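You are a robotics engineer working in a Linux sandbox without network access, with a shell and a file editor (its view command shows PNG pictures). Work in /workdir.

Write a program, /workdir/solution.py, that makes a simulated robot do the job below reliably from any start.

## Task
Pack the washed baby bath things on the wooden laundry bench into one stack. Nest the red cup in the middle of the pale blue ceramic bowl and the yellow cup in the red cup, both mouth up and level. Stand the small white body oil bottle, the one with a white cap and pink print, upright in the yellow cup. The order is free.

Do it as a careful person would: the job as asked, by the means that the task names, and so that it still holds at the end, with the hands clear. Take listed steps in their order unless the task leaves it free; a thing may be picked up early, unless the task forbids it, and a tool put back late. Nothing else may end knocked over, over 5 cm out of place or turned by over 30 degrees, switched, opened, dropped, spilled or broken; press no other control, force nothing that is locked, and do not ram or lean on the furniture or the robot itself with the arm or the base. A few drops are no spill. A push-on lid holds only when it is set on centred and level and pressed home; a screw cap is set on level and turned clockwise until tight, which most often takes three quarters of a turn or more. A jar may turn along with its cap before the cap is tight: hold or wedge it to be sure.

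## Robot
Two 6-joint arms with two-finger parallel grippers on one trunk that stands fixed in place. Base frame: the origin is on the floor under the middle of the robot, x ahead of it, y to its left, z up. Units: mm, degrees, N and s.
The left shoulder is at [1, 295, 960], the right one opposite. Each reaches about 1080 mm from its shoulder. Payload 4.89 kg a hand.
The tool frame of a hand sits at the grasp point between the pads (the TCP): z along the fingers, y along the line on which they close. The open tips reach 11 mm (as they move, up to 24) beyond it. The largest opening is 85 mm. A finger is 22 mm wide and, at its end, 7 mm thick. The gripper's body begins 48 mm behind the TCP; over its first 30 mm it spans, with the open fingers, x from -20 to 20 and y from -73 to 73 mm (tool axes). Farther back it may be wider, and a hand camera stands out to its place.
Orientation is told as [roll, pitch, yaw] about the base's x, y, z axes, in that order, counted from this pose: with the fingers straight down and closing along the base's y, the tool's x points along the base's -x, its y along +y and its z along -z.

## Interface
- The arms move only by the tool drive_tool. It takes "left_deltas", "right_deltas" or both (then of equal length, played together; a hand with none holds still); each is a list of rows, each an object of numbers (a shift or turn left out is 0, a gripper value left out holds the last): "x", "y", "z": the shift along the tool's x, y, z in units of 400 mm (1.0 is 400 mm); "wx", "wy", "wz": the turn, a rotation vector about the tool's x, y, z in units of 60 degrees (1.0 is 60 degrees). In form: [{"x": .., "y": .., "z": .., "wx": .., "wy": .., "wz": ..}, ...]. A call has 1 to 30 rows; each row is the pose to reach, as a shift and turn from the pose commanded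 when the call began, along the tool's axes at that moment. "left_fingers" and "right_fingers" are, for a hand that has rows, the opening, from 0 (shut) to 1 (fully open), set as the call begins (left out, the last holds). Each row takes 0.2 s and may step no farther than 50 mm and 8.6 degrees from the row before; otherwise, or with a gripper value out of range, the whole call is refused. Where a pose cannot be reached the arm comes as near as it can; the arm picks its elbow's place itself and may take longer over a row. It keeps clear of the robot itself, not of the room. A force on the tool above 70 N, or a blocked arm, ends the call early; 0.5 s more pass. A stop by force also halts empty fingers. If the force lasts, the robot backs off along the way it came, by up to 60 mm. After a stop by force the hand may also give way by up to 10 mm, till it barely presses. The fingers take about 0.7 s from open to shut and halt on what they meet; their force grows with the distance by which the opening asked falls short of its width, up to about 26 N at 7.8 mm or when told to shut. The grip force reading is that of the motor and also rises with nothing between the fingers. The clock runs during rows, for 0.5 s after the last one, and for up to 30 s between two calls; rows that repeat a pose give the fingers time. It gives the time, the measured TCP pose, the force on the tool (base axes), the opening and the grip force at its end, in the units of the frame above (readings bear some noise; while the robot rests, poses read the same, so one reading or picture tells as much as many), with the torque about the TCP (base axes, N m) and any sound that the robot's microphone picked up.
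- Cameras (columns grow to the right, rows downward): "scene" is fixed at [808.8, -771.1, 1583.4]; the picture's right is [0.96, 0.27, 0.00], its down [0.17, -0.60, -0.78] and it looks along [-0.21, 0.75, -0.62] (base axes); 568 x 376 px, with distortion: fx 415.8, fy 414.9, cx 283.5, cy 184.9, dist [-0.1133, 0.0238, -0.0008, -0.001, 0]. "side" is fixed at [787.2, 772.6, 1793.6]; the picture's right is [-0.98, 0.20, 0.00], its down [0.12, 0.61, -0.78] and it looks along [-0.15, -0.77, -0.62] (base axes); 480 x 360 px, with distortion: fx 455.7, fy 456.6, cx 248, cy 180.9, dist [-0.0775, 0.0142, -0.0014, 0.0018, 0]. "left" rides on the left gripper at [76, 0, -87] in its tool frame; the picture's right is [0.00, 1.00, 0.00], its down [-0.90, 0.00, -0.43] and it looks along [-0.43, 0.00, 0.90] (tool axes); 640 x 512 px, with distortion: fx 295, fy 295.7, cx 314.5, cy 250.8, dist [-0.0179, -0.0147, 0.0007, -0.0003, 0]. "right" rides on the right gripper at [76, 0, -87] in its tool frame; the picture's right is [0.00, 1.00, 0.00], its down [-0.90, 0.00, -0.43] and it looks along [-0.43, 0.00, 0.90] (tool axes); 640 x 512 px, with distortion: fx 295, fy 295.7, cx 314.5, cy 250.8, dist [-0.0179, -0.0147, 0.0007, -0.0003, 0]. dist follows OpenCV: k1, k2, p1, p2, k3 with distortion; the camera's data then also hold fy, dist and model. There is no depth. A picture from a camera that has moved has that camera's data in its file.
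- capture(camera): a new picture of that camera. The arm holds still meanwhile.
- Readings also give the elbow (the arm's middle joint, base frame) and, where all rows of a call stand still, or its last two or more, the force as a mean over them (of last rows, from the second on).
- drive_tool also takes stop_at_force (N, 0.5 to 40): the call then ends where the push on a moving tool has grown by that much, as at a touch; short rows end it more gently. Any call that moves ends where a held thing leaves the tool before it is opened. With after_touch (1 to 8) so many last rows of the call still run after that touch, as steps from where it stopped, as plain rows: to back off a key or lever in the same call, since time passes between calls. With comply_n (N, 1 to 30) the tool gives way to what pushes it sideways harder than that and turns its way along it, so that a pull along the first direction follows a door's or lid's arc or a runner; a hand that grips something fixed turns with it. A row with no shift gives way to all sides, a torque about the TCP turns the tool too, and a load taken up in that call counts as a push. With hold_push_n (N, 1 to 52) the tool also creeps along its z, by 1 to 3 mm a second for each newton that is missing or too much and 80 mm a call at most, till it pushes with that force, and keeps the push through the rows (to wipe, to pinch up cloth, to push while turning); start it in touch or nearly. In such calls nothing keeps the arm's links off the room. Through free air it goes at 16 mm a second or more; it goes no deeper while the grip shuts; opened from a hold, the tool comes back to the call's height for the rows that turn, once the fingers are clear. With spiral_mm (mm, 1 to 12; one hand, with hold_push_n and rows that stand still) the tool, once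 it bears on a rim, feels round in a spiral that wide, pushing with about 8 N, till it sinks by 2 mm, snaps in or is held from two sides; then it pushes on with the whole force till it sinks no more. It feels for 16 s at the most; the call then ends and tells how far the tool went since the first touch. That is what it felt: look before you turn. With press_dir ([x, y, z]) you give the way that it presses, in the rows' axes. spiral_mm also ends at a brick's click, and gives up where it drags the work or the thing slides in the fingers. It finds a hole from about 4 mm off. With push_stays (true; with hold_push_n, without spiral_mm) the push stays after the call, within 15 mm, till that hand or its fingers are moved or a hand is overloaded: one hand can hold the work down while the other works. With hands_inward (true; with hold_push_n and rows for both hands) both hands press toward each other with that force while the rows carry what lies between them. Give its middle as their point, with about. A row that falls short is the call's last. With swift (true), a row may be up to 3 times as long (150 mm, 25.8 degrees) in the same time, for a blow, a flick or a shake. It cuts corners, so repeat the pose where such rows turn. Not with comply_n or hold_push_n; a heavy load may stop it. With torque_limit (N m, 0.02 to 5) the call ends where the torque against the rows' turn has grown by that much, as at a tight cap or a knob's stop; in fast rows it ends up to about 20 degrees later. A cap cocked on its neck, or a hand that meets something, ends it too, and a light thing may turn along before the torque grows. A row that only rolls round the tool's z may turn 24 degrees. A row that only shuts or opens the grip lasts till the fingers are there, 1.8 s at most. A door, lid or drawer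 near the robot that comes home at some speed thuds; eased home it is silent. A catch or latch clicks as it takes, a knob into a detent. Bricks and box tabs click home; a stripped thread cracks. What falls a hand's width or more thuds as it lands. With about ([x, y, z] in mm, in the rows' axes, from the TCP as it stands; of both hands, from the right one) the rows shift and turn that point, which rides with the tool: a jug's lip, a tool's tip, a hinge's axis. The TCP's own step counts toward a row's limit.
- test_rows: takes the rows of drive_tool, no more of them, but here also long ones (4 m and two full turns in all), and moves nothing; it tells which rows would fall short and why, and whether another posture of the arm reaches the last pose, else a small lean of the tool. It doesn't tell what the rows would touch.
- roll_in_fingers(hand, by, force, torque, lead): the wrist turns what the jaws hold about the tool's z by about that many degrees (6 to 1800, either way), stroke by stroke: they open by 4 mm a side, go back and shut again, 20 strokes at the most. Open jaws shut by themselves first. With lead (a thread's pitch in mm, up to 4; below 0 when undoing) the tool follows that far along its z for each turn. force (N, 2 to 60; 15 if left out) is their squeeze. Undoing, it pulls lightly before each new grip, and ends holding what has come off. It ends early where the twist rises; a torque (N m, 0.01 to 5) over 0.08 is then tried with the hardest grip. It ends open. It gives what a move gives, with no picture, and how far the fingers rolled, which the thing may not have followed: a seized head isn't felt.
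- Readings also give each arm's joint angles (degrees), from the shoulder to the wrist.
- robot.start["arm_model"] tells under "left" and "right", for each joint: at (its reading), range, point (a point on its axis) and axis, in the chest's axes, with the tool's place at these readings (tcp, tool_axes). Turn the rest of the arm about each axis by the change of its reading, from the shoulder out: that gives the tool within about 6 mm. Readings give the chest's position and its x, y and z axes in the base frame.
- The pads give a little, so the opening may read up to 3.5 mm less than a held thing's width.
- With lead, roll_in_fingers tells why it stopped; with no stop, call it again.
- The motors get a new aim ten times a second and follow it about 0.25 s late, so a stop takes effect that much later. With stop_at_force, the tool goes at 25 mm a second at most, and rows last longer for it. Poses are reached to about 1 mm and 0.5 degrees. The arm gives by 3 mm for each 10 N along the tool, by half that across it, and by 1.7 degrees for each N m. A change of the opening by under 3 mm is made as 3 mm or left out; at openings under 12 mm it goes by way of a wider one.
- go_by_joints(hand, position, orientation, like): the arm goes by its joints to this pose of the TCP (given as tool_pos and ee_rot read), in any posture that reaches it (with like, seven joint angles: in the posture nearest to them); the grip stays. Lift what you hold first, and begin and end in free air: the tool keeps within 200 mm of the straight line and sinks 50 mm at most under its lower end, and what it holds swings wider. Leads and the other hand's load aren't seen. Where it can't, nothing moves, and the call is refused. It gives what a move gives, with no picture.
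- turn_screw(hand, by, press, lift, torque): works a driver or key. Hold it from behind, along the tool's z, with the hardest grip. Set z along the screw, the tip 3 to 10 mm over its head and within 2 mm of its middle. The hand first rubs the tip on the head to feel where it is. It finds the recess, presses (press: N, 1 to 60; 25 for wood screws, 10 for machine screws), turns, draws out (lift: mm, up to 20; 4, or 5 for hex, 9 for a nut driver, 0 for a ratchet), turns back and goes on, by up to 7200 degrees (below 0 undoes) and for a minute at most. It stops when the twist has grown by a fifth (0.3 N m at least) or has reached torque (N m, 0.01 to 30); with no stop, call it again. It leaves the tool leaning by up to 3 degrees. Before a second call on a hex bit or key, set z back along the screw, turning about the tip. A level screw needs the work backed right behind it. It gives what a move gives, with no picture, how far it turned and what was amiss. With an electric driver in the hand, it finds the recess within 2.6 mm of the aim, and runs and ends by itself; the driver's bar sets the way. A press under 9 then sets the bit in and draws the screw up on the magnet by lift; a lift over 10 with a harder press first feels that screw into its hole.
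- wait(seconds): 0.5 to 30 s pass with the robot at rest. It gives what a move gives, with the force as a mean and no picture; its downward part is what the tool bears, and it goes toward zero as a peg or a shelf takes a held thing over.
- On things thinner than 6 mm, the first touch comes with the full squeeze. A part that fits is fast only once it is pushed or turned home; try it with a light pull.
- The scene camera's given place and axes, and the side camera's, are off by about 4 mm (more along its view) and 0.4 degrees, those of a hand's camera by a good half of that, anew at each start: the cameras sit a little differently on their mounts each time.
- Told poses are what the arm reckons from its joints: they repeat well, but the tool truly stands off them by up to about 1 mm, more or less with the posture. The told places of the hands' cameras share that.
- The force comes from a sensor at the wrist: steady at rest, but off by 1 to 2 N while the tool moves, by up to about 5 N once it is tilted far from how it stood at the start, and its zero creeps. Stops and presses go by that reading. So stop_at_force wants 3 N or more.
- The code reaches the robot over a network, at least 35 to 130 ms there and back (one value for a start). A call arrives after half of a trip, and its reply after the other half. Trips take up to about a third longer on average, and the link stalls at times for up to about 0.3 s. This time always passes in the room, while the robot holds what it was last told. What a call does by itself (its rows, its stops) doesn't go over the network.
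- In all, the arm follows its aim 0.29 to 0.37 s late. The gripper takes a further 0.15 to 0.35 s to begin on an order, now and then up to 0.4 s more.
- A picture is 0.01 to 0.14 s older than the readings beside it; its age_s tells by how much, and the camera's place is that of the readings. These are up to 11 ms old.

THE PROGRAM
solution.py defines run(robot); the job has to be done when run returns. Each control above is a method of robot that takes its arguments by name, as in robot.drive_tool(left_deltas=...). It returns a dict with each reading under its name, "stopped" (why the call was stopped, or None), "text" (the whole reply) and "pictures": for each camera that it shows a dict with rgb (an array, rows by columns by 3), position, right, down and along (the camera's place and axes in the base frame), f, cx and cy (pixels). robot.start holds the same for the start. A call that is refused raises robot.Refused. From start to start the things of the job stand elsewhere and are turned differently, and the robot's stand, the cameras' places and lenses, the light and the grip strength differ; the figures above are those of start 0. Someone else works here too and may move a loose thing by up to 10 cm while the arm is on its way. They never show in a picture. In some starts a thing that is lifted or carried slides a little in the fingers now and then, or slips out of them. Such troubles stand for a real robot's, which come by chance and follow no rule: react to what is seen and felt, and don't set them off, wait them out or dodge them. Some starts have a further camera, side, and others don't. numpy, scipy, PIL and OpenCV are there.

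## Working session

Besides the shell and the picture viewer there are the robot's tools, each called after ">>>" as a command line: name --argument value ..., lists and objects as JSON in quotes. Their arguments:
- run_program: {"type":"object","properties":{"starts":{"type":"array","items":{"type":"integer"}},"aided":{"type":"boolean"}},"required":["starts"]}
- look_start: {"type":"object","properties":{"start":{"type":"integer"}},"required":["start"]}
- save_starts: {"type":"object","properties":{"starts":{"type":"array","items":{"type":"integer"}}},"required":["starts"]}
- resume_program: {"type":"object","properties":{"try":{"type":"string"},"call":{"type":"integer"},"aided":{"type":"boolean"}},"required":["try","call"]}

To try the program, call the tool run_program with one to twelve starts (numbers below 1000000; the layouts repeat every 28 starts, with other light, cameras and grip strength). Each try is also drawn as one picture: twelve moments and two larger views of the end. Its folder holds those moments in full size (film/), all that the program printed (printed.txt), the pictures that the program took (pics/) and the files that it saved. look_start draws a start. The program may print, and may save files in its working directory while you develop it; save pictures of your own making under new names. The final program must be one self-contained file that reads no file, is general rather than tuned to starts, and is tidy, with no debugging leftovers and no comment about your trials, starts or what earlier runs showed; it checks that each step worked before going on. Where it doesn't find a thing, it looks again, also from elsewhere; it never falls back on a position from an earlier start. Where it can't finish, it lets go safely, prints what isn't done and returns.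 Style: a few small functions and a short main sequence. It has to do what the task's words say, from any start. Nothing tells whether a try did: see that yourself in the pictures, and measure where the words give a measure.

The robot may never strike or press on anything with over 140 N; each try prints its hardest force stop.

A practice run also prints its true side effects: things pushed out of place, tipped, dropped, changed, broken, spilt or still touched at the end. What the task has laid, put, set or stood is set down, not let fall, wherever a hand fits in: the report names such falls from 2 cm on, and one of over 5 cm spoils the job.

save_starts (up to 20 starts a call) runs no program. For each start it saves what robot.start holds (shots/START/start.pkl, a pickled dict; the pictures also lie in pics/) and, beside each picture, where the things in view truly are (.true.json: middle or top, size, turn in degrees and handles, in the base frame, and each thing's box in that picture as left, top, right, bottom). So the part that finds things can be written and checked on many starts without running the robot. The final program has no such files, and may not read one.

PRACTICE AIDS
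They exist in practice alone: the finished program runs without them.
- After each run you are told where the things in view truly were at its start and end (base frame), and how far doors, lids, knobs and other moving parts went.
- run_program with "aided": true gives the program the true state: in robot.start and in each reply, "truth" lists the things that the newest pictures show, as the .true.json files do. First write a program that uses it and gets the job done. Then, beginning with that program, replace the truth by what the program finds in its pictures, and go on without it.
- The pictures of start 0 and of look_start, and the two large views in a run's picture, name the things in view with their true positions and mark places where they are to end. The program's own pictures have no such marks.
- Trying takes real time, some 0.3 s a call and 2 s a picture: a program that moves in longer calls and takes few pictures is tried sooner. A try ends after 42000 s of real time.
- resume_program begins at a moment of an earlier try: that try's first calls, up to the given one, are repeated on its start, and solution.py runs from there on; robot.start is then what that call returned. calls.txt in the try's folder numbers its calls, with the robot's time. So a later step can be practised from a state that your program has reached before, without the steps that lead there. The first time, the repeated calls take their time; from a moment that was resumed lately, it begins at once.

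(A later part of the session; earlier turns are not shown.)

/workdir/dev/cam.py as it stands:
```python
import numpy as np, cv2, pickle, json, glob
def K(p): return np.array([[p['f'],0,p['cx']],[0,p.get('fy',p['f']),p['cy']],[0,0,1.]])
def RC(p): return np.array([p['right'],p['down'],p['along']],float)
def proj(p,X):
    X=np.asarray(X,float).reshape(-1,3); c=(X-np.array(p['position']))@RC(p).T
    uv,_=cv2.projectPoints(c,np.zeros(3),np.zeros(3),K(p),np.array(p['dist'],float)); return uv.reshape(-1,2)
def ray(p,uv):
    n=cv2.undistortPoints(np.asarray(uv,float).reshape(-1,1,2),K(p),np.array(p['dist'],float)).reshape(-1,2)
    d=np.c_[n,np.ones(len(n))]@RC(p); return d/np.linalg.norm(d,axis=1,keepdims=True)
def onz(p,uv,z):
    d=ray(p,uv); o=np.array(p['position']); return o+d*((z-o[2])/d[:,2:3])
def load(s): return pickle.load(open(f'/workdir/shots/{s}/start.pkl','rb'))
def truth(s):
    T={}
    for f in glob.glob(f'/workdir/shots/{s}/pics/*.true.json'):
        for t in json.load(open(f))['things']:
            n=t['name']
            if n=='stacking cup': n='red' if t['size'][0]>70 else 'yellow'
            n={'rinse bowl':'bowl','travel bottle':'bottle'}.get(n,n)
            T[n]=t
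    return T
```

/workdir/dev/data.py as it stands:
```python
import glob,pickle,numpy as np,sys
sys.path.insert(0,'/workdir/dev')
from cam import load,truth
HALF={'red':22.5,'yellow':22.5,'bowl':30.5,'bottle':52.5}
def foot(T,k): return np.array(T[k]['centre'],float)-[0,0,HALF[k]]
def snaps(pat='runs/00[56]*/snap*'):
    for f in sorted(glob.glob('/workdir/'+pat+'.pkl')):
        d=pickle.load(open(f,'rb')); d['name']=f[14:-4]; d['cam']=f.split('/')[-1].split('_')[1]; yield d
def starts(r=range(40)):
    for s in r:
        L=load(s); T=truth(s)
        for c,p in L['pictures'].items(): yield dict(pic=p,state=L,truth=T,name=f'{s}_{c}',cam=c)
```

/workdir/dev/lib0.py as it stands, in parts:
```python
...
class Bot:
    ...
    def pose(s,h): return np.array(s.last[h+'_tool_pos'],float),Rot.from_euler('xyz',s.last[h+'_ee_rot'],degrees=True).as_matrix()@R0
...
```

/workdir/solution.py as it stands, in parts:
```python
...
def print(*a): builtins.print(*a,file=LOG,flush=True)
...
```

View /workdir/dev/m1.png

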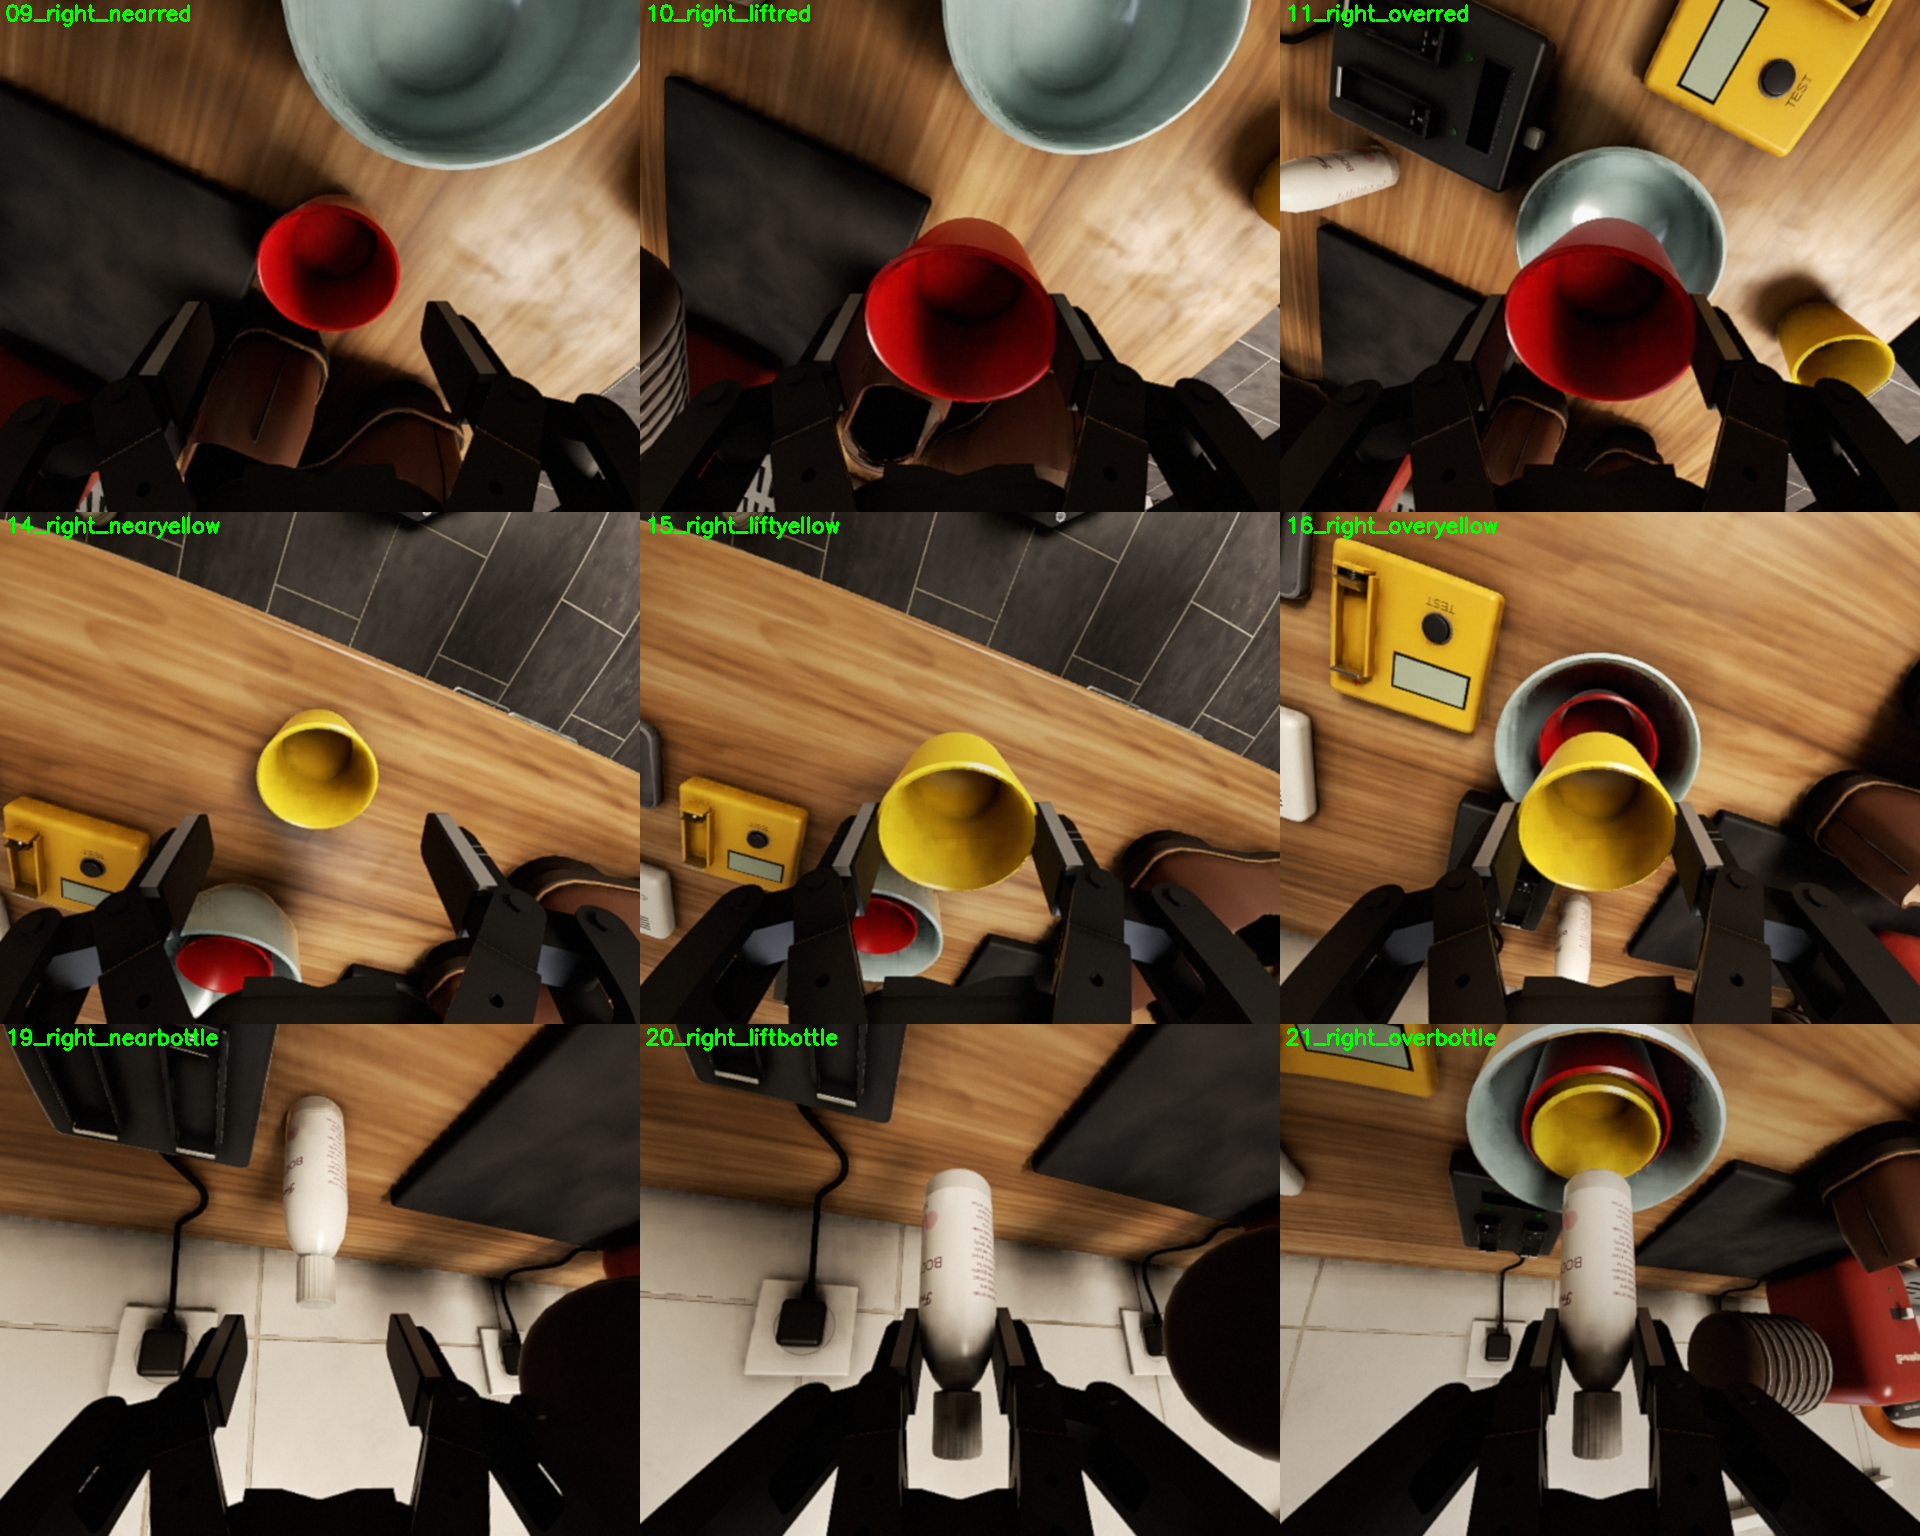

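```bash
cd /workdir/dev; cat > v1.py <<'E'
import numpy as np, cv2
BENCH=900.
def tip_length(w): return np.sqrt(56.8**2-(37.1-(85-w)/2)**2)-32
def hand_boxes(w):
    t,h=tip_length(w),w/2
    side=[((-11,h,t-37),(11,h+8,t)),((-14,h,t-58),(14,h+24,t-33)),((-20,12,-78),(20,63+w/8.5,-45))]
    side+=[((a[0],-b[1],a[2]),(b[0],-a[1],b[2])) for a,b in side]
    return np.array(side+[((-38,-40,-85),(38,40,-62))],float)
class View:
    def __init__(s,pic,hand=None):
        s.origin=np.array(pic['position'],float); s.axes=np.array([pic['right'],pic['down'],pic['along']],float)
        s.focal=np.array([pic['f'],pic.get('fy',pic['f'])]); s.centre=np.array([pic['cx'],pic['cy']]); s.dist=np.array(pic.get('dist',[0]*5),float)
        s.rgb=pic['rgb'].astype(np.float32)
        s.free=np.ones(s.rgb.shape[:2],np.float32)
        if hand:
            p,R,w=hand
            for lo,hi in hand_boxes(w):
                c=np.array(np.meshgrid(*np.linspace(lo,hi,4).T)).reshape(3,-1).T
                cv2.fillConvexPoly(s.free,cv2.convexHull(s.project(p+c@R.T).astype(np.int32)),0)
    def project(s,X):
        c=(X-s.origin)@s.axes.T; z=np.maximum(c[...,2],1); x,y=c[...,0]/z,c[...,1]/z
        k1,k2,p1,p2,k3=s.dist; r=np.minimum(x*x+y*y,2.5); g=1+r*(k1+r*(k2+r*k3))
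        d=np.stack([x*g+2*p1*x*y+p2*(r+2*x*x),y*g+2*p2*x*y+p1*(r+2*y*y)],-1)
        return np.clip(d*s.focal+s.centre,-5000,5000).astype(np.float32)
    def rays(s,step=1):
        h,w=s.free.shape; uv=np.dstack(np.meshgrid(np.arange(0,w,step),np.arange(0,h,step))).astype(np.float32)
        K=np.array([[s.focal[0],0,s.centre[0]],[0,s.focal[1],s.centre[1]],[0,0,1]])
        n=cv2.undistortPoints(uv.reshape(-1,1,2),K,s.dist).reshape(uv.shape)
        return np.dstack([n,np.ones(n.shape[:2])])@s.axes
def sample(im,uv): return cv2.remap(im,uv,None,cv2.INTER_LINEAR)
E
cat > st.py <<'E'
from data import *; from v1 import *; import time,sys
from scipy.spatial.transform import Rotation as Rot
def mk(d):
    c=d['cam']; L=d['state']; h=None
    if c in('left','right'): h=(np.array(L[c+'_tool_pos']),Rot.from_euler('xyz',L[c+'_ee_rot'],degrees=True).as_matrix()@np.diag([-1.,1,-1]),L[c+'_opening'])
    return View(d['pic'],h)
def sweep(ref,others):
    rays=ref.rays(); rays=(rays/-np.minimum(rays[...,2:],-.2)).astype(np.float32)
    box=lambda a: cv2.blur(a,(7,7))
    def tex(v):
        g=np.log(cv2.GaussianBlur(v.rgb,(0,0),.8)+20); return g
    A=tex(ref); mA=box(A); vA=(box(A*A)-mA*mA).sum(2)
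    T=[tex(o) for o in others]; zs=np.arange(882,1170,6.); C=[]
    for z in zs:
        X=ref.origin.astype(np.float32)+rays*(ref.origin[2]-z); c=[]
        for o,t in zip(others,T):
            uv=o.project(X); B=sample(t,uv); mB=box(B); vB=(box(B*B)-mB*mB).sum(2)
            n=2*(box(A*B)-mA*mB).sum(2)/(vA+vB+4e-4); c.append(n*(box(sample(o.free,uv))>.99))
        C.append(np.minimum(*c))
    C=np.array(C); i=C.argmax(0); best=C.max(0)
    Z=zs[i]; rival=np.where(np.abs(zs[:,None,None]-Z)>24,C,-1).max(0)
    ok=(best>.6)&(best-rival>.1)&(box(ref.free)>.99)
    return (ref.origin+rays*(ref.origin[2]-Z)[...,None]),ok
if __name__=='__main__':
  out=[]
  for s in sys.argv[1:]:
    V=[mk(d) for d in snaps(f'runs/006_start{s}/snap0[0-5]*')]; P=[]; row=[]
    for k in(0,3):
        t=time.time(); X,ok=sweep(V[k+1],[V[k],V[k+2]]); print(time.time()-t); P.append(X[ok])
        im=cv2.applyColorMap(np.clip((X[...,2]-880)*1.1,0,255).astype(np.uint8),cv2.COLORMAP_TURBO); im[~ok]=(V[k+1].rgb[...,::-1]*(.3+.4*V[k+1].free[...,None]))[~ok]; row.append(im)
    P=np.vstack(P); P=P[np.argsort(P[:,2])]; H=np.zeros((128,160)); r=((P[:,0]-560)/5).astype(int); c=((P[:,1]+450)/5).astype(int); m=(r>=0)&(r<128)&(c>=0)&(c<160); H[r[m],c[m]]=P[m,2]
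    im=cv2.applyColorMap(np.clip((H-880)*1.1,0,255).astype(np.uint8),cv2.COLORMAP_TURBO); im[H==0]=0; row.append(cv2.resize(im,None,fx=4,fy=4,interpolation=0)); out.append(np.hstack(row))
  cv2.imwrite('m1.png',np.vstack(out))
E
python st.py 33 34 45
```

```text
3.3739936351776123
3.507578134536743
3.3184356689453125
3.3350651264190674
3.234099864959717
3.249903440475464
```

View /workdir/dev/m1.png

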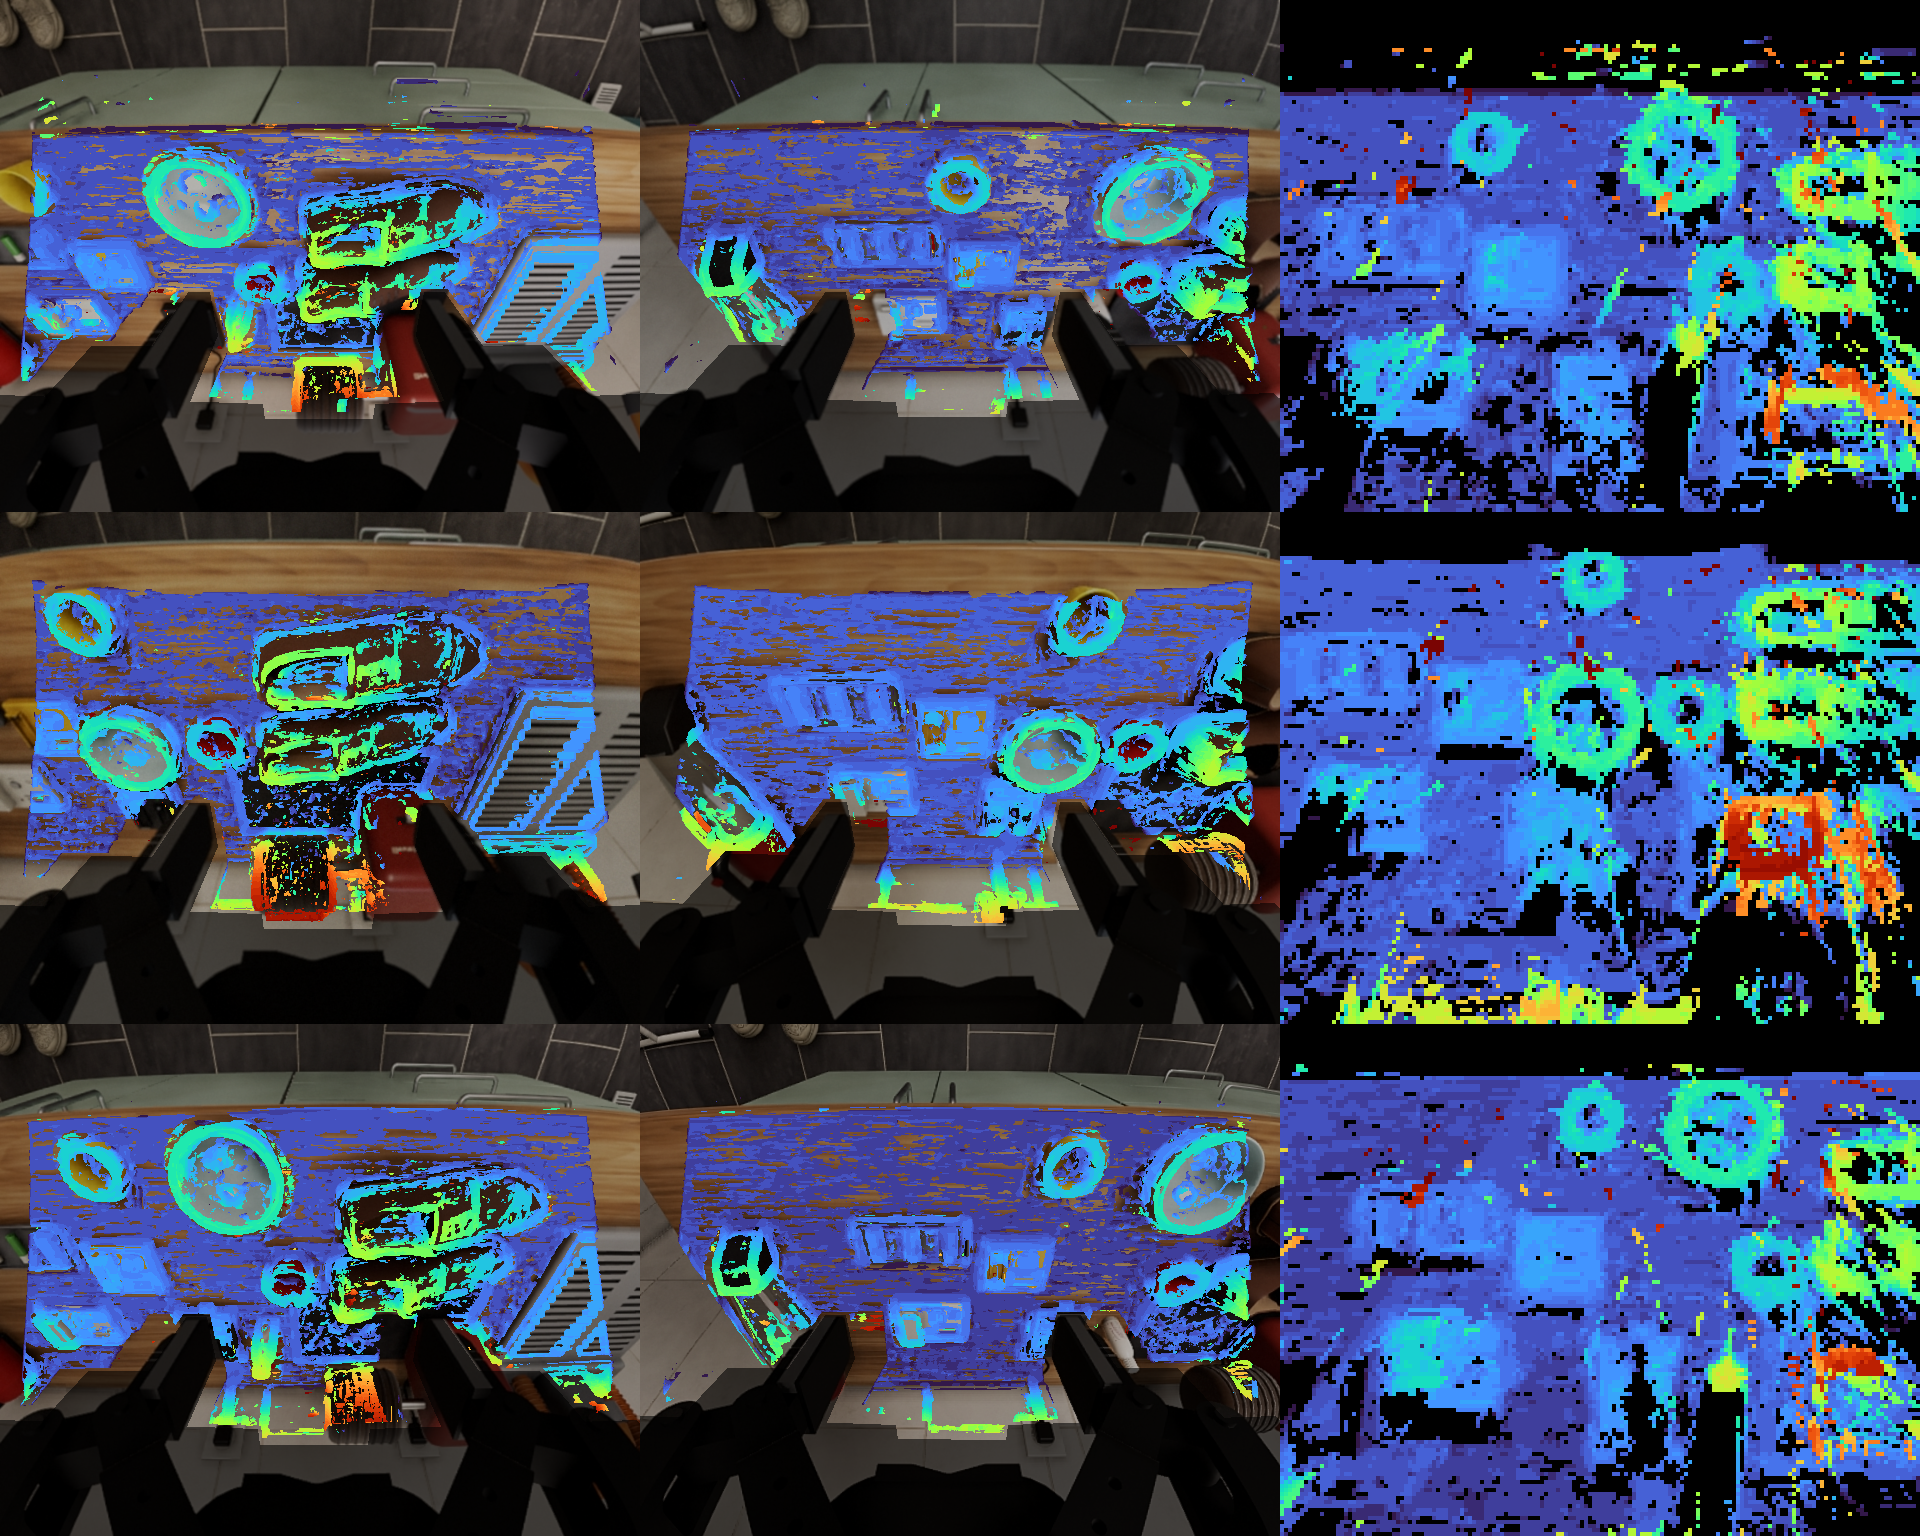

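```bash
cd /workdir/dev; cat > see.py <<'E'
from dataclasses import dataclass, replace

import cv2
import numpy as np
from scipy import ndimage
from scipy.spatial.transform import Rotation

BENCH = 900.0
UP = np.array([0.0, 0.0, 1.0])
AREA = np.array([[520.0, -640.0], [1160.0, 560.0]])
DOWNWARD = np.diag([-1.0, 1.0, -1.0])

# Each thing is a body of revolution, made of convex parts given as (height, radius).
SHAPES = {
    "bowl": [[(0, 27), (15, 42), (30, 53), (45, 58), (61, 60)]],
    "red cup": [[(0, 29.5), (45, 36.5)]],
    "yellow cup": [[(0, 25), (45, 31.5)]],
    "bottle": [[(0, 15), (3, 16), (72, 16), (80, 13.5), (87, 8)], [(89, 8.5), (110, 8.5)]],
}


def unit(v):
    return v / np.maximum(np.linalg.norm(v, axis=-1, keepdims=True), 1e-9)


def ramp(x, low, high):
    return np.clip((x - low) / (high - low), 0, 1)


def axes(pose):
    return Rotation.from_euler("xyz", pose[3:], degrees=True).as_matrix() @ DOWNWARD


@dataclass(frozen=True, eq=False)
class Thing:
    name: str
    foot: np.ndarray
    axis: np.ndarray
    score: float = 0.0

    @property
    def height(self):
        return SHAPES[self.name][-1][-1][0]

    @property
    def radius(self):
        return max(r for _, r in SHAPES[self.name][0])

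    @property
    def tilt(self):
        return np.degrees(np.arccos(np.clip(self.axis[2], -1, 1)))

    @property
    def frame(self):
        heading = np.degrees(np.arctan2(self.axis[1], self.axis[0]))
        return Rotation.from_euler("yz", [self.tilt, heading], degrees=True).as_matrix()

    def at(self, height):
        return self.foot + height * self.axis

    def rings(self, profile, count=48):
        turn = np.linspace(0, 2 * np.pi, count, endpoint=False)
        local = [np.c_[r * np.cos(turn), r * np.sin(turn), np.full(count, h)] for h, r in profile]
        return self.foot + np.vstack(local) @ self.frame.T


def tip_length(opening):
    return np.sqrt(56.8**2 - (37.1 - (85 - opening) / 2) ** 2) - 32


def finger_boxes(opening):
    tip, half = tip_length(opening), opening / 2
    one = [((-11, half, tip - 37), (11, half + 8, tip)),
           ((-14, half, tip - 58), (14, half + 24, tip - 33)),
           ((-20, 25, -78), (20, 63 + opening / 8.5, -45))]
    other = [((a[0], -b[1], a[2]), (b[0], -a[1], b[2])) for a, b in one]
    return one + other + [((-30, -40, -85), (30, 40, -64))]


def box_points(low, high, spacing):
    ticks = [np.linspace(a, b, 2 + int((b - a) / spacing)) for a, b in zip(low, high)]
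    points = np.stack(np.meshgrid(*ticks), -1).reshape(-1, 3)
    return points[((points == low) | (points == high)).any(1)]


def sample(image, pixels):
    return cv2.remap(image, pixels.astype(np.float32), None, cv2.INTER_LINEAR)


class View:
    def __init__(self, picture, tool=None, opening=85.0):
        self.origin = np.array(picture["position"], float)
        self.axes = np.array([picture["right"], picture["down"], picture["along"]], float)
        self.focal = np.array([picture["f"], picture.get("fy", picture["f"])])
        self.centre = np.array([picture["cx"], picture["cy"]])
        self.dist = np.array(picture.get("dist", [0] * 5), float)
        self.rgb = cv2.GaussianBlur(picture["rgb"].astype(np.float32), (0, 0), 0.8)
        self.free = np.ones(self.rgb.shape[:2], np.float32)
        if tool is not None:
            for box in finger_boxes(opening):
                pixels = self.project(tool[:3] + box_points(*box, 15) @ axes(tool).T)
                cv2.fillConvexPoly(self.free, cv2.convexHull(pixels.astype(np.int32)), 0)
        r, g, b = cv2.split(self.rgb + 1)
        self.likeness = {
            "red cup": ramp((r - g) / (r + 12), 0.42, 0.62),
            "yellow cup": ramp((g - b) / (g + 12), 0.45, 0.65) * ramp(g / r, 0.58, 0.7),
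            "bowl": ramp(b / r, 0.7, 0.88) * ramp(b, 40, 90),
            "bottle": ramp(b / r, 0.6, 0.8) * ramp(b, 50, 120),
        }

    def project(self, points):
        c = (points - self.origin) @ self.axes.T
        depth = np.maximum(c[..., 2], 1)
        x, y = c[..., 0] / depth, c[..., 1] / depth
        k1, k2, p1, p2, k3 = self.dist
        r = np.minimum(x * x + y * y, 2.5)
        gain = 1 + r * (k1 + r * (k2 + r * k3))
        bent = np.stack([x * gain + 2 * p1 * x * y + p2 * (r + 2 * x * x),
                         y * gain + 2 * p2 * x * y + p1 * (r + 2 * y * y)], -1)
        return np.clip(bent * self.focal + self.centre, -5000, 5000).astype(np.float32)

    def scale(self, point):
        return self.focal[0] / max((point - self.origin) @ self.axes[2], 30)


def outline(view, thing, rim_only, count=72):
    parts = SHAPES[thing.name]
    if rim_only:
        parts = [parts[0][-1:]]
    clouds = [thing.rings(part) for part in parts]
    hulls = [cloud[cv2.convexHull(view.project(cloud), returnPoints=False)[:, 0]] for cloud in clouds]
    points, normals = [], []
    for hull in hulls:
        loop = np.vstack([hull, hull[:1]])
        pixels = view.project(loop)
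        run = np.r_[0, np.cumsum(np.linalg.norm(np.diff(pixels, axis=0), axis=1))]
        stops = np.linspace(0, run[-1], count if hull is hulls[0] else count // 3, endpoint=False)
        spots = np.stack([np.interp(stops, run, c) for c in loop.T], -1)
        pixels = view.project(spots)
        tangent = unit(np.roll(pixels, -1, 0) - np.roll(pixels, 1, 0))
        keep = np.array([all(cv2.pointPolygonTest(view.project(o), tuple(map(float, p)), True) < -2
                         for o in hulls if o is not hull) for p in pixels])
        points.append(spots[keep])
        normals.append(np.c_[tangent[:, 1], -tangent[:, 0]][keep])
    return np.vstack(points), np.vstack(normals)


def edges(view, thing, rim_only, reach):
    points, normals = outline(view, thing, rim_only)
    offsets = np.arange(-int(reach) - 3, int(reach) + 4.0)
    pixels = view.project(points)[:, None] + offsets[:, None] * normals[:, None]
    colour, like = sample(view.rgb, pixels), sample(view.likeness[thing.name], pixels)
    free = sample(view.free, pixels)
    inner, outer = colour[:, 2:-4], colour[:, 4:-2]
    step = np.linalg.norm(inner - outer, axis=2) / (np.linalg.norm(inner + outer, axis=2) / 2 + 60)
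    inside, outside = np.maximum(like[:, :-6], like[:, 1:-5]), like[:, 6:]
    strength = step / (step + 0.1) * inside * (1 - 0.6 * outside) * free[:, :-6] * free[:, 6:]
    seen = (free[:, len(offsets) // 2 + np.array([-3, 3])] > 0.99).all(1)
    return points[seen], normals[seen], offsets[3:-3], strength[seen]


SLIDE = np.eye(6)[:2]
FREE = np.eye(6)


def nudged(thing, step):
    middle = thing.at(thing.height / 2) + step[:3]
    axis = Rotation.from_rotvec(step[3:] / 40).apply(thing.axis)
    return replace(thing, foot=middle - axis * thing.height / 2, axis=axis)


def fit(thing, views, freedom=SLIDE, rim_only=False, reach=8.0):
    rim_only = rim_only or thing.name == "bowl"
    for spread in np.geomspace(reach, 0.7, 12):
        normal, pull = 0.3 * np.eye(len(freedom)), np.zeros(len(freedom))
        middle = thing.at(thing.height / 2)
        for view in views:
            sigma = max(spread * view.scale(middle), 1.5)
            points, normals, offsets, strength = edges(view, thing, rim_only, 2.5 * sigma)
            if not len(points):
                continue
            belief = strength**3 * np.exp(-0.5 * (offsets / sigma) ** 2)
            target = belief @ offsets / (belief.sum(1) + 1e-9)
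            weight = belief.max(1) / (belief.max(1) + 0.05)
            motion = freedom[:, None, :3] + np.cross(freedom[:, None, 3:] / 40, points - middle)
            slope = ((view.project(points + motion) - view.project(points)) * normals).sum(2)
            normal += (slope * weight) @ slope.T
            pull += (slope * weight) @ target
        thing = nudged(thing, np.linalg.solve(normal, pull) @ freedom)
    return replace(thing, score=agreement(thing, views, rim_only))


def agreement(thing, views, rim_only):
    slack = 1.5 if len(views) == 1 else 2.5
    found = np.concatenate([edges(v, thing, rim_only, 1 + slack * v.scale(thing.foot))[3].max(1, initial=0) for v in views])
    return found.sum() / max(len(found), 30)


def candidates(thing, views, count, area=AREA):
    grid = np.stack(np.meshgrid(*[np.arange(a, b, 6.0) for a, b in area.T], [0.0]), -1)[:, :, 0]
    h, r = thing.height, thing.radius
    bowl = thing.name == "bowl"
    core = thing.rings([(h, 0.8 * r)], 8) if bowl else thing.rings([(0.15 * h, 0.6 * r), (0.6 * h, 0.6 * r), (0.9 * h, 0.3 * r)], 3)
    total, weight = 0, 0
    for view in views:
        like = view.likeness[thing.name]
        spot = like * (1 - 0.7 * cv2.blur(like, (int(5 * r * view.scale(np.r_[area.mean(0), BENCH])) | 1,) * 2))
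        for point in core:
            pixels = view.project(grid + point)
            free = sample(view.free, pixels)
            total += free * np.log(sample(spot, pixels) + 0.15)
            weight += free
    merit = (total + 3 * np.log(0.15)) / (weight + 3)
    peaks = (merit == ndimage.maximum_filter(merit, 7)) & (merit > np.log(0.3))
    order = np.argsort(-merit[peaks])[:count]
    return [replace(thing, foot=thing.foot + shift, score=m) for shift, m in zip(grid[peaks][order], merit[peaks][order])]
E
cat > tv.py <<'E'
from data import *
import importlib,os
S=importlib.import_module(os.environ.get('M','see'))
N={'red':'red cup','yellow':'yellow cup','bowl':'bowl','bottle':'bottle'}
def mk(d):
    c=d['cam']; L=d['state']
    if c in('left','right'): return S.View(d['pic'],np.r_[L[c+'_tool_pos'],L[c+'_ee_rot']],L[c+'_opening'])
    return S.View(d['pic'])
E
cat > t1.py <<'E'
from tv import *; import time
for s in (29,31,33,34,37,38,43,45):
    D=list(snaps(f'runs/006_start{s}/snap0[0-7]*')); V=[mk(d) for d in D]; T=D[-1]['truth']
    for k,n in N.items():
      o=f'{s} {k:6s}'
      for vs in ([V[i] for i in(0,2,3,5)],V[6:]):
        t=time.time(); C=S.candidates(S.Thing(n,np.array([0,0,900.]),S.UP),vs,6); F=[S.fit(c,vs) for c in C]
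        e=[np.linalg.norm((f.foot-foot(T,k))[:2]) for f in F]; g=[i for i in range(len(F)) if e[i]<15]; b=[F[i].score for i in range(len(F)) if e[i]>=15]
        o+=f' | rank {g[0] if g else -1} err {e[g[0]] if g else 99:4.1f} sc {F[g[0]].score if g else 0:.2f} rival {max(b,default=0):.2f} {time.time()-t:.1f}s'
      print(o)
E
python t1.py
```

```text
29 red    | rank 0 err  1.1 sc 0.71 rival 0.41 0.2s | rank 0 err  3.7 sc 0.74 rival 0.47 0.1s
29 yellow | rank 1 err  0.6 sc 0.74 rival 0.32 0.1s | rank 2 err  3.7 sc 0.50 rival 0.53 0.1s
29 bowl   | rank 0 err  0.5 sc 0.76 rival 0.40 0.2s | rank 0 err  2.8 sc 0.71 rival 0.43 0.1s
29 bottle | rank 0 err  2.3 sc 0.59 rival 0.31 1.3s | rank 0 err  3.0 sc 0.58 rival 0.44 0.7s
31 red    | rank 0 err  2.6 sc 0.75 rival 0.38 0.2s | rank 0 err 11.6 sc 0.67 rival 0.48 0.1s
31 yellow | rank 1 err  3.5 sc 0.75 rival 0.32 0.2s | rank 1 err  8.3 sc 0.51 rival 0.48 0.1s
31 bowl   | rank 0 err  1.8 sc 0.79 rival 0.47 0.2s | rank 0 err 10.9 sc 0.75 rival 0.35 0.1s
31 bottle | rank 0 err  6.0 sc 0.70 rival 0.32 1.3s | rank 0 err 10.3 sc 0.63 rival 0.61 0.7s
33 red    | rank 0 err  0.6 sc 0.74 rival 0.38 0.2s | rank 0 err 10.0 sc 0.78 rival 0.49 0.1s
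33 yellow | rank 0 err  0.7 sc 0.63 rival 0.32 0.1s | rank 0 err 10.0 sc 0.58 rival 0.24 0.1s
33 bowl   | rank 0 err  0.9 sc 0.64 rival 0.41 0.2s | rank 0 err 10.6 sc 0.74 rival 0.61 0.1s
33 bottle | rank 0 err  1.9 sc 0.53 rival 0.36 1.3s | rank 0 err  7.8 sc 0.63 rival 0.56 0.6s
34 red    | rank 0 err  3.0 sc 0.70 rival 0.37 0.2s | rank 0 err  4.5 sc 0.59 rival 0.50 0.1s
34 yellow | rank 2 err  2.1 sc 0.58 rival 0.32 0.1s | rank 2 err  4.4 sc 0.44 rival 0.47 0.1s
34 bowl   | rank 0 err  2.8 sc 0.71 rival 0.40 0.2s | rank 0 err  5.8 sc 0.75 rival 0.22 0.1s
34 bottle | rank 0 err 13.9 sc 0.52 rival 0.36 1.3s | rank 2 err 13.0 sc 0.42 rival 0.35 0.7s
37 red    | rank 0 err  2.9 sc 0.77 rival 0.45 0.2s | rank 0 err  3.5 sc 0.73 rival 0.48 0.1s
37 yellow | rank 0 err  2.3 sc 0.62 rival 0.31 0.2s | rank 0 err  2.6 sc 0.55 rival 0.30 0.1s
37 bowl   | rank 0 err  2.2 sc 0.58 rival 0.46 0.2s | rank 0 err  4.1 sc 0.62 rival 0.56 0.1s
37 bottle | rank 0 err  2.7 sc 0.70 rival 0.33 1.3s | rank 0 err  2.1 sc 0.62 rival 0.45 0.7s
38 red    | rank 0 err  2.0 sc 0.75 rival 0.45 0.2s | rank 0 err  4.3 sc 0.68 rival 0.64 0.1s
38 yellow | rank 2 err  2.3 sc 0.58 rival 0.36 0.1s | rank 1 err 12.7 sc 0.33 rival 0.35 0.1s
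38 bowl   | rank 0 err  3.1 sc 0.73 rival 0.37 0.2s | rank 0 err  2.2 sc 0.67 rival 0.40 0.1s
38 bottle | rank 0 err  3.2 sc 0.63 rival 0.33 1.3s | rank -1 err 99.0 sc 0.00 rival 0.44 0.6s
43 red    | rank 0 err  3.5 sc 0.76 rival 0.42 0.2s | rank 0 err  4.4 sc 0.78 rival 0.49 0.1s
43 yellow | rank 0 err  2.6 sc 0.65 rival 0.33 0.1s | rank 1 err  4.8 sc 0.57 rival 0.51 0.1s
43 bowl   | rank 0 err  3.6 sc 0.75 rival 0.44 0.2s | rank 0 err  1.5 sc 0.58 rival 0.28 0.1s
43 bottle | rank 0 err  3.3 sc 0.74 rival 0.32 1.2s | rank 0 err  4.9 sc 0.68 rival 0.32 0.6s
45 red    | rank 0 err  2.0 sc 0.76 rival 0.37 0.2s | rank 0 err  3.4 sc 0.66 rival 0.45 0.1s
45 yellow | rank 1 err  2.6 sc 0.65 rival 0.36 0.1s | rank 1 err  7.5 sc 0.39 rival 0.56 0.1s
45 bowl   | rank 0 err  2.5 sc 0.79 rival 0.39 0.2s | rank 0 err  4.7 sc 0.77 rival 0.41 0.1s
45 bottle | rank 0 err  1.9 sc 0.74 rival 0.35 1.2s | rank 3 err 14.2 sc 0.45 rival 0.48 0.6s
```

```bash
cd /workdir/dev; cat > t2.py <<'E'
from tv import *; import cv2,collections,sys
rng=np.random.default_rng(0); Z={'red':904,'yellow':908,'bottle':912,'bowl':900}; DEST={'red':'bowl','yellow':'red','bottle':'yellow'}
res=collections.defaultdict(list); ims=[]
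def draw(v,t,rim,txt):
    im=v.rgb.astype(np.uint8)[...,::-1].copy(); im[v.free==0]//=2; P,_=S.outline(v,t,rim or t.name=='bowl'); u=v.project(P)
    for q in u: cv2.circle(im,tuple(int(round(x)) for x in q),1,(0,255,0),-1)
    c=np.clip(u.mean(0),160,[480,352]).astype(int); im=im[c[1]-160:c[1]+160,c[0]-160:c[0]+160].copy(); cv2.putText(im,txt,(2,14),0,.5,(255,255,0),2); return im
for d in snaps():
    if d['cam'] not in('left','right'): continue
    tag=d['name'].split('_')[-1]; k=next((k for k in DEST if tag.endswith(k)),None)
    if not k: continue
    ph=tag[:-len(k)]; v=mk(d); T=d['truth']; L=d['state']; R=S.axes(np.r_[0,0,0,L[d['cam']+'_ee_rot']])
    def go(key,kk,f0,free,rim):
        if T[kk]['tilt']>4: return
        t=S.Thing(N[kk],f0+rng.normal(size=len(free))*3@free[:,:3],S.UP); f=S.fit(t,[v],free,rim)
        e=(f.foot-f0); res[key+' '+kk].append((np.linalg.norm(e[:2]),e[2],f.tilt,f.score,d['name'][4:],draw(v,f,rim,f'{d["name"][9:11]} {key} {np.round(e)} {f.tilt:.0f} {f.score:.2f}')))
    if ph in('pre','near'): go('stand',k,np.r_[T[k]['centre'][:2],900.],S.SLIDE,False)
    if ph in('lift','over'):
        if np.linalg.norm(np.array(T[k]['centre'])-L[d['cam']+'_tool_pos'])<45:
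            go('held',k,foot(T,k),np.vstack([np.eye(6)[:3],np.r_[0,0,0,R[:,1]]]),False)
            if ph=='over': j=DEST[k]; go('target',j,np.r_[T[j]['centre'][:2],Z[j]],S.SLIDE,True)
    if ph=='up' and np.linalg.norm(np.subtract(T[k]['centre'],T['bowl']['centre'])[:2])<10: go('placed',k,np.r_[T[k]['centre'][:2],Z[k]],S.SLIDE,k!='bottle')
for k,v in sorted(res.items()):
    a=np.array([x[:4] for x in v]); print(f'{k:14s} n={len(v)} err med {np.median(a[:,0]):.1f} max {a[:,0].max():.1f} dz {a[:,1].min():.1f}..{a[:,1].max():.1f} tilt {np.median(a[:,2]):.1f} max {a[:,2].max():.1f} score med {np.median(a[:,3]):.2f} min {a[:,3].min():.2f}')
    ims+=[v[a[:,0].argmax()][5],v[a[:,3].argmin()][5]]
cv2.imwrite('m1.png',np.vstack([np.hstack(ims[i:i+6]) for i in range(0,24,6)]))
E
python t2.py
```

```text
held bottle    n=16 err med 3.7 max 16.5 dz -3.4..17.1 tilt 6.5 max 34.2 score med 0.40 min 0.34
held red       n=16 err med 4.0 max 10.4 dz -6.7..4.9 tilt 1.6 max 10.7 score med 0.64 min 0.48
held yellow    n=18 err med 3.5 max 5.1 dz -4.4..5.8 tilt 1.9 max 2.9 score med 0.58 min 0.35
placed bottle  n=10 err med 3.9 max 5.8 dz 0.0..0.0 tilt 0.0 max 0.0 score med 0.46 min 0.34
placed red     n=12 err med 2.3 max 4.2 dz 0.0..0.0 tilt 0.0 max 0.0 score med 0.78 min 0.71
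placed yellow  n=12 err med 2.2 max 4.1 dz 0.0..0.0 tilt 0.0 max 0.0 score med 0.78 min 0.42
stand bottle   n=22 err med 3.0 max 9.5 dz 0.0..0.0 tilt 0.0 max 0.0 score med 0.66 min 0.32
stand red      n=40 err med 2.5 max 3.6 dz 0.0..0.0 tilt 0.0 max 0.0 score med 0.71 min 0.61
stand yellow   n=26 err med 2.0 max 3.8 dz 0.0..0.0 tilt 0.0 max 0.0 score med 0.65 min 0.40
target bowl    n=12 err med 2.3 max 3.9 dz 0.0..0.0 tilt 0.0 max 0.0 score med 0.48 min 0.41
target red     n=13 err med 2.8 max 4.6 dz 0.0..0.0 tilt 0.0 max 0.0 score med 0.45 min 0.42
target yellow  n=11 err med 3.6 max 6.9 dz 0.0..0.0 tilt 0.0 max 0.0 score med 0.63 min 0.50
```

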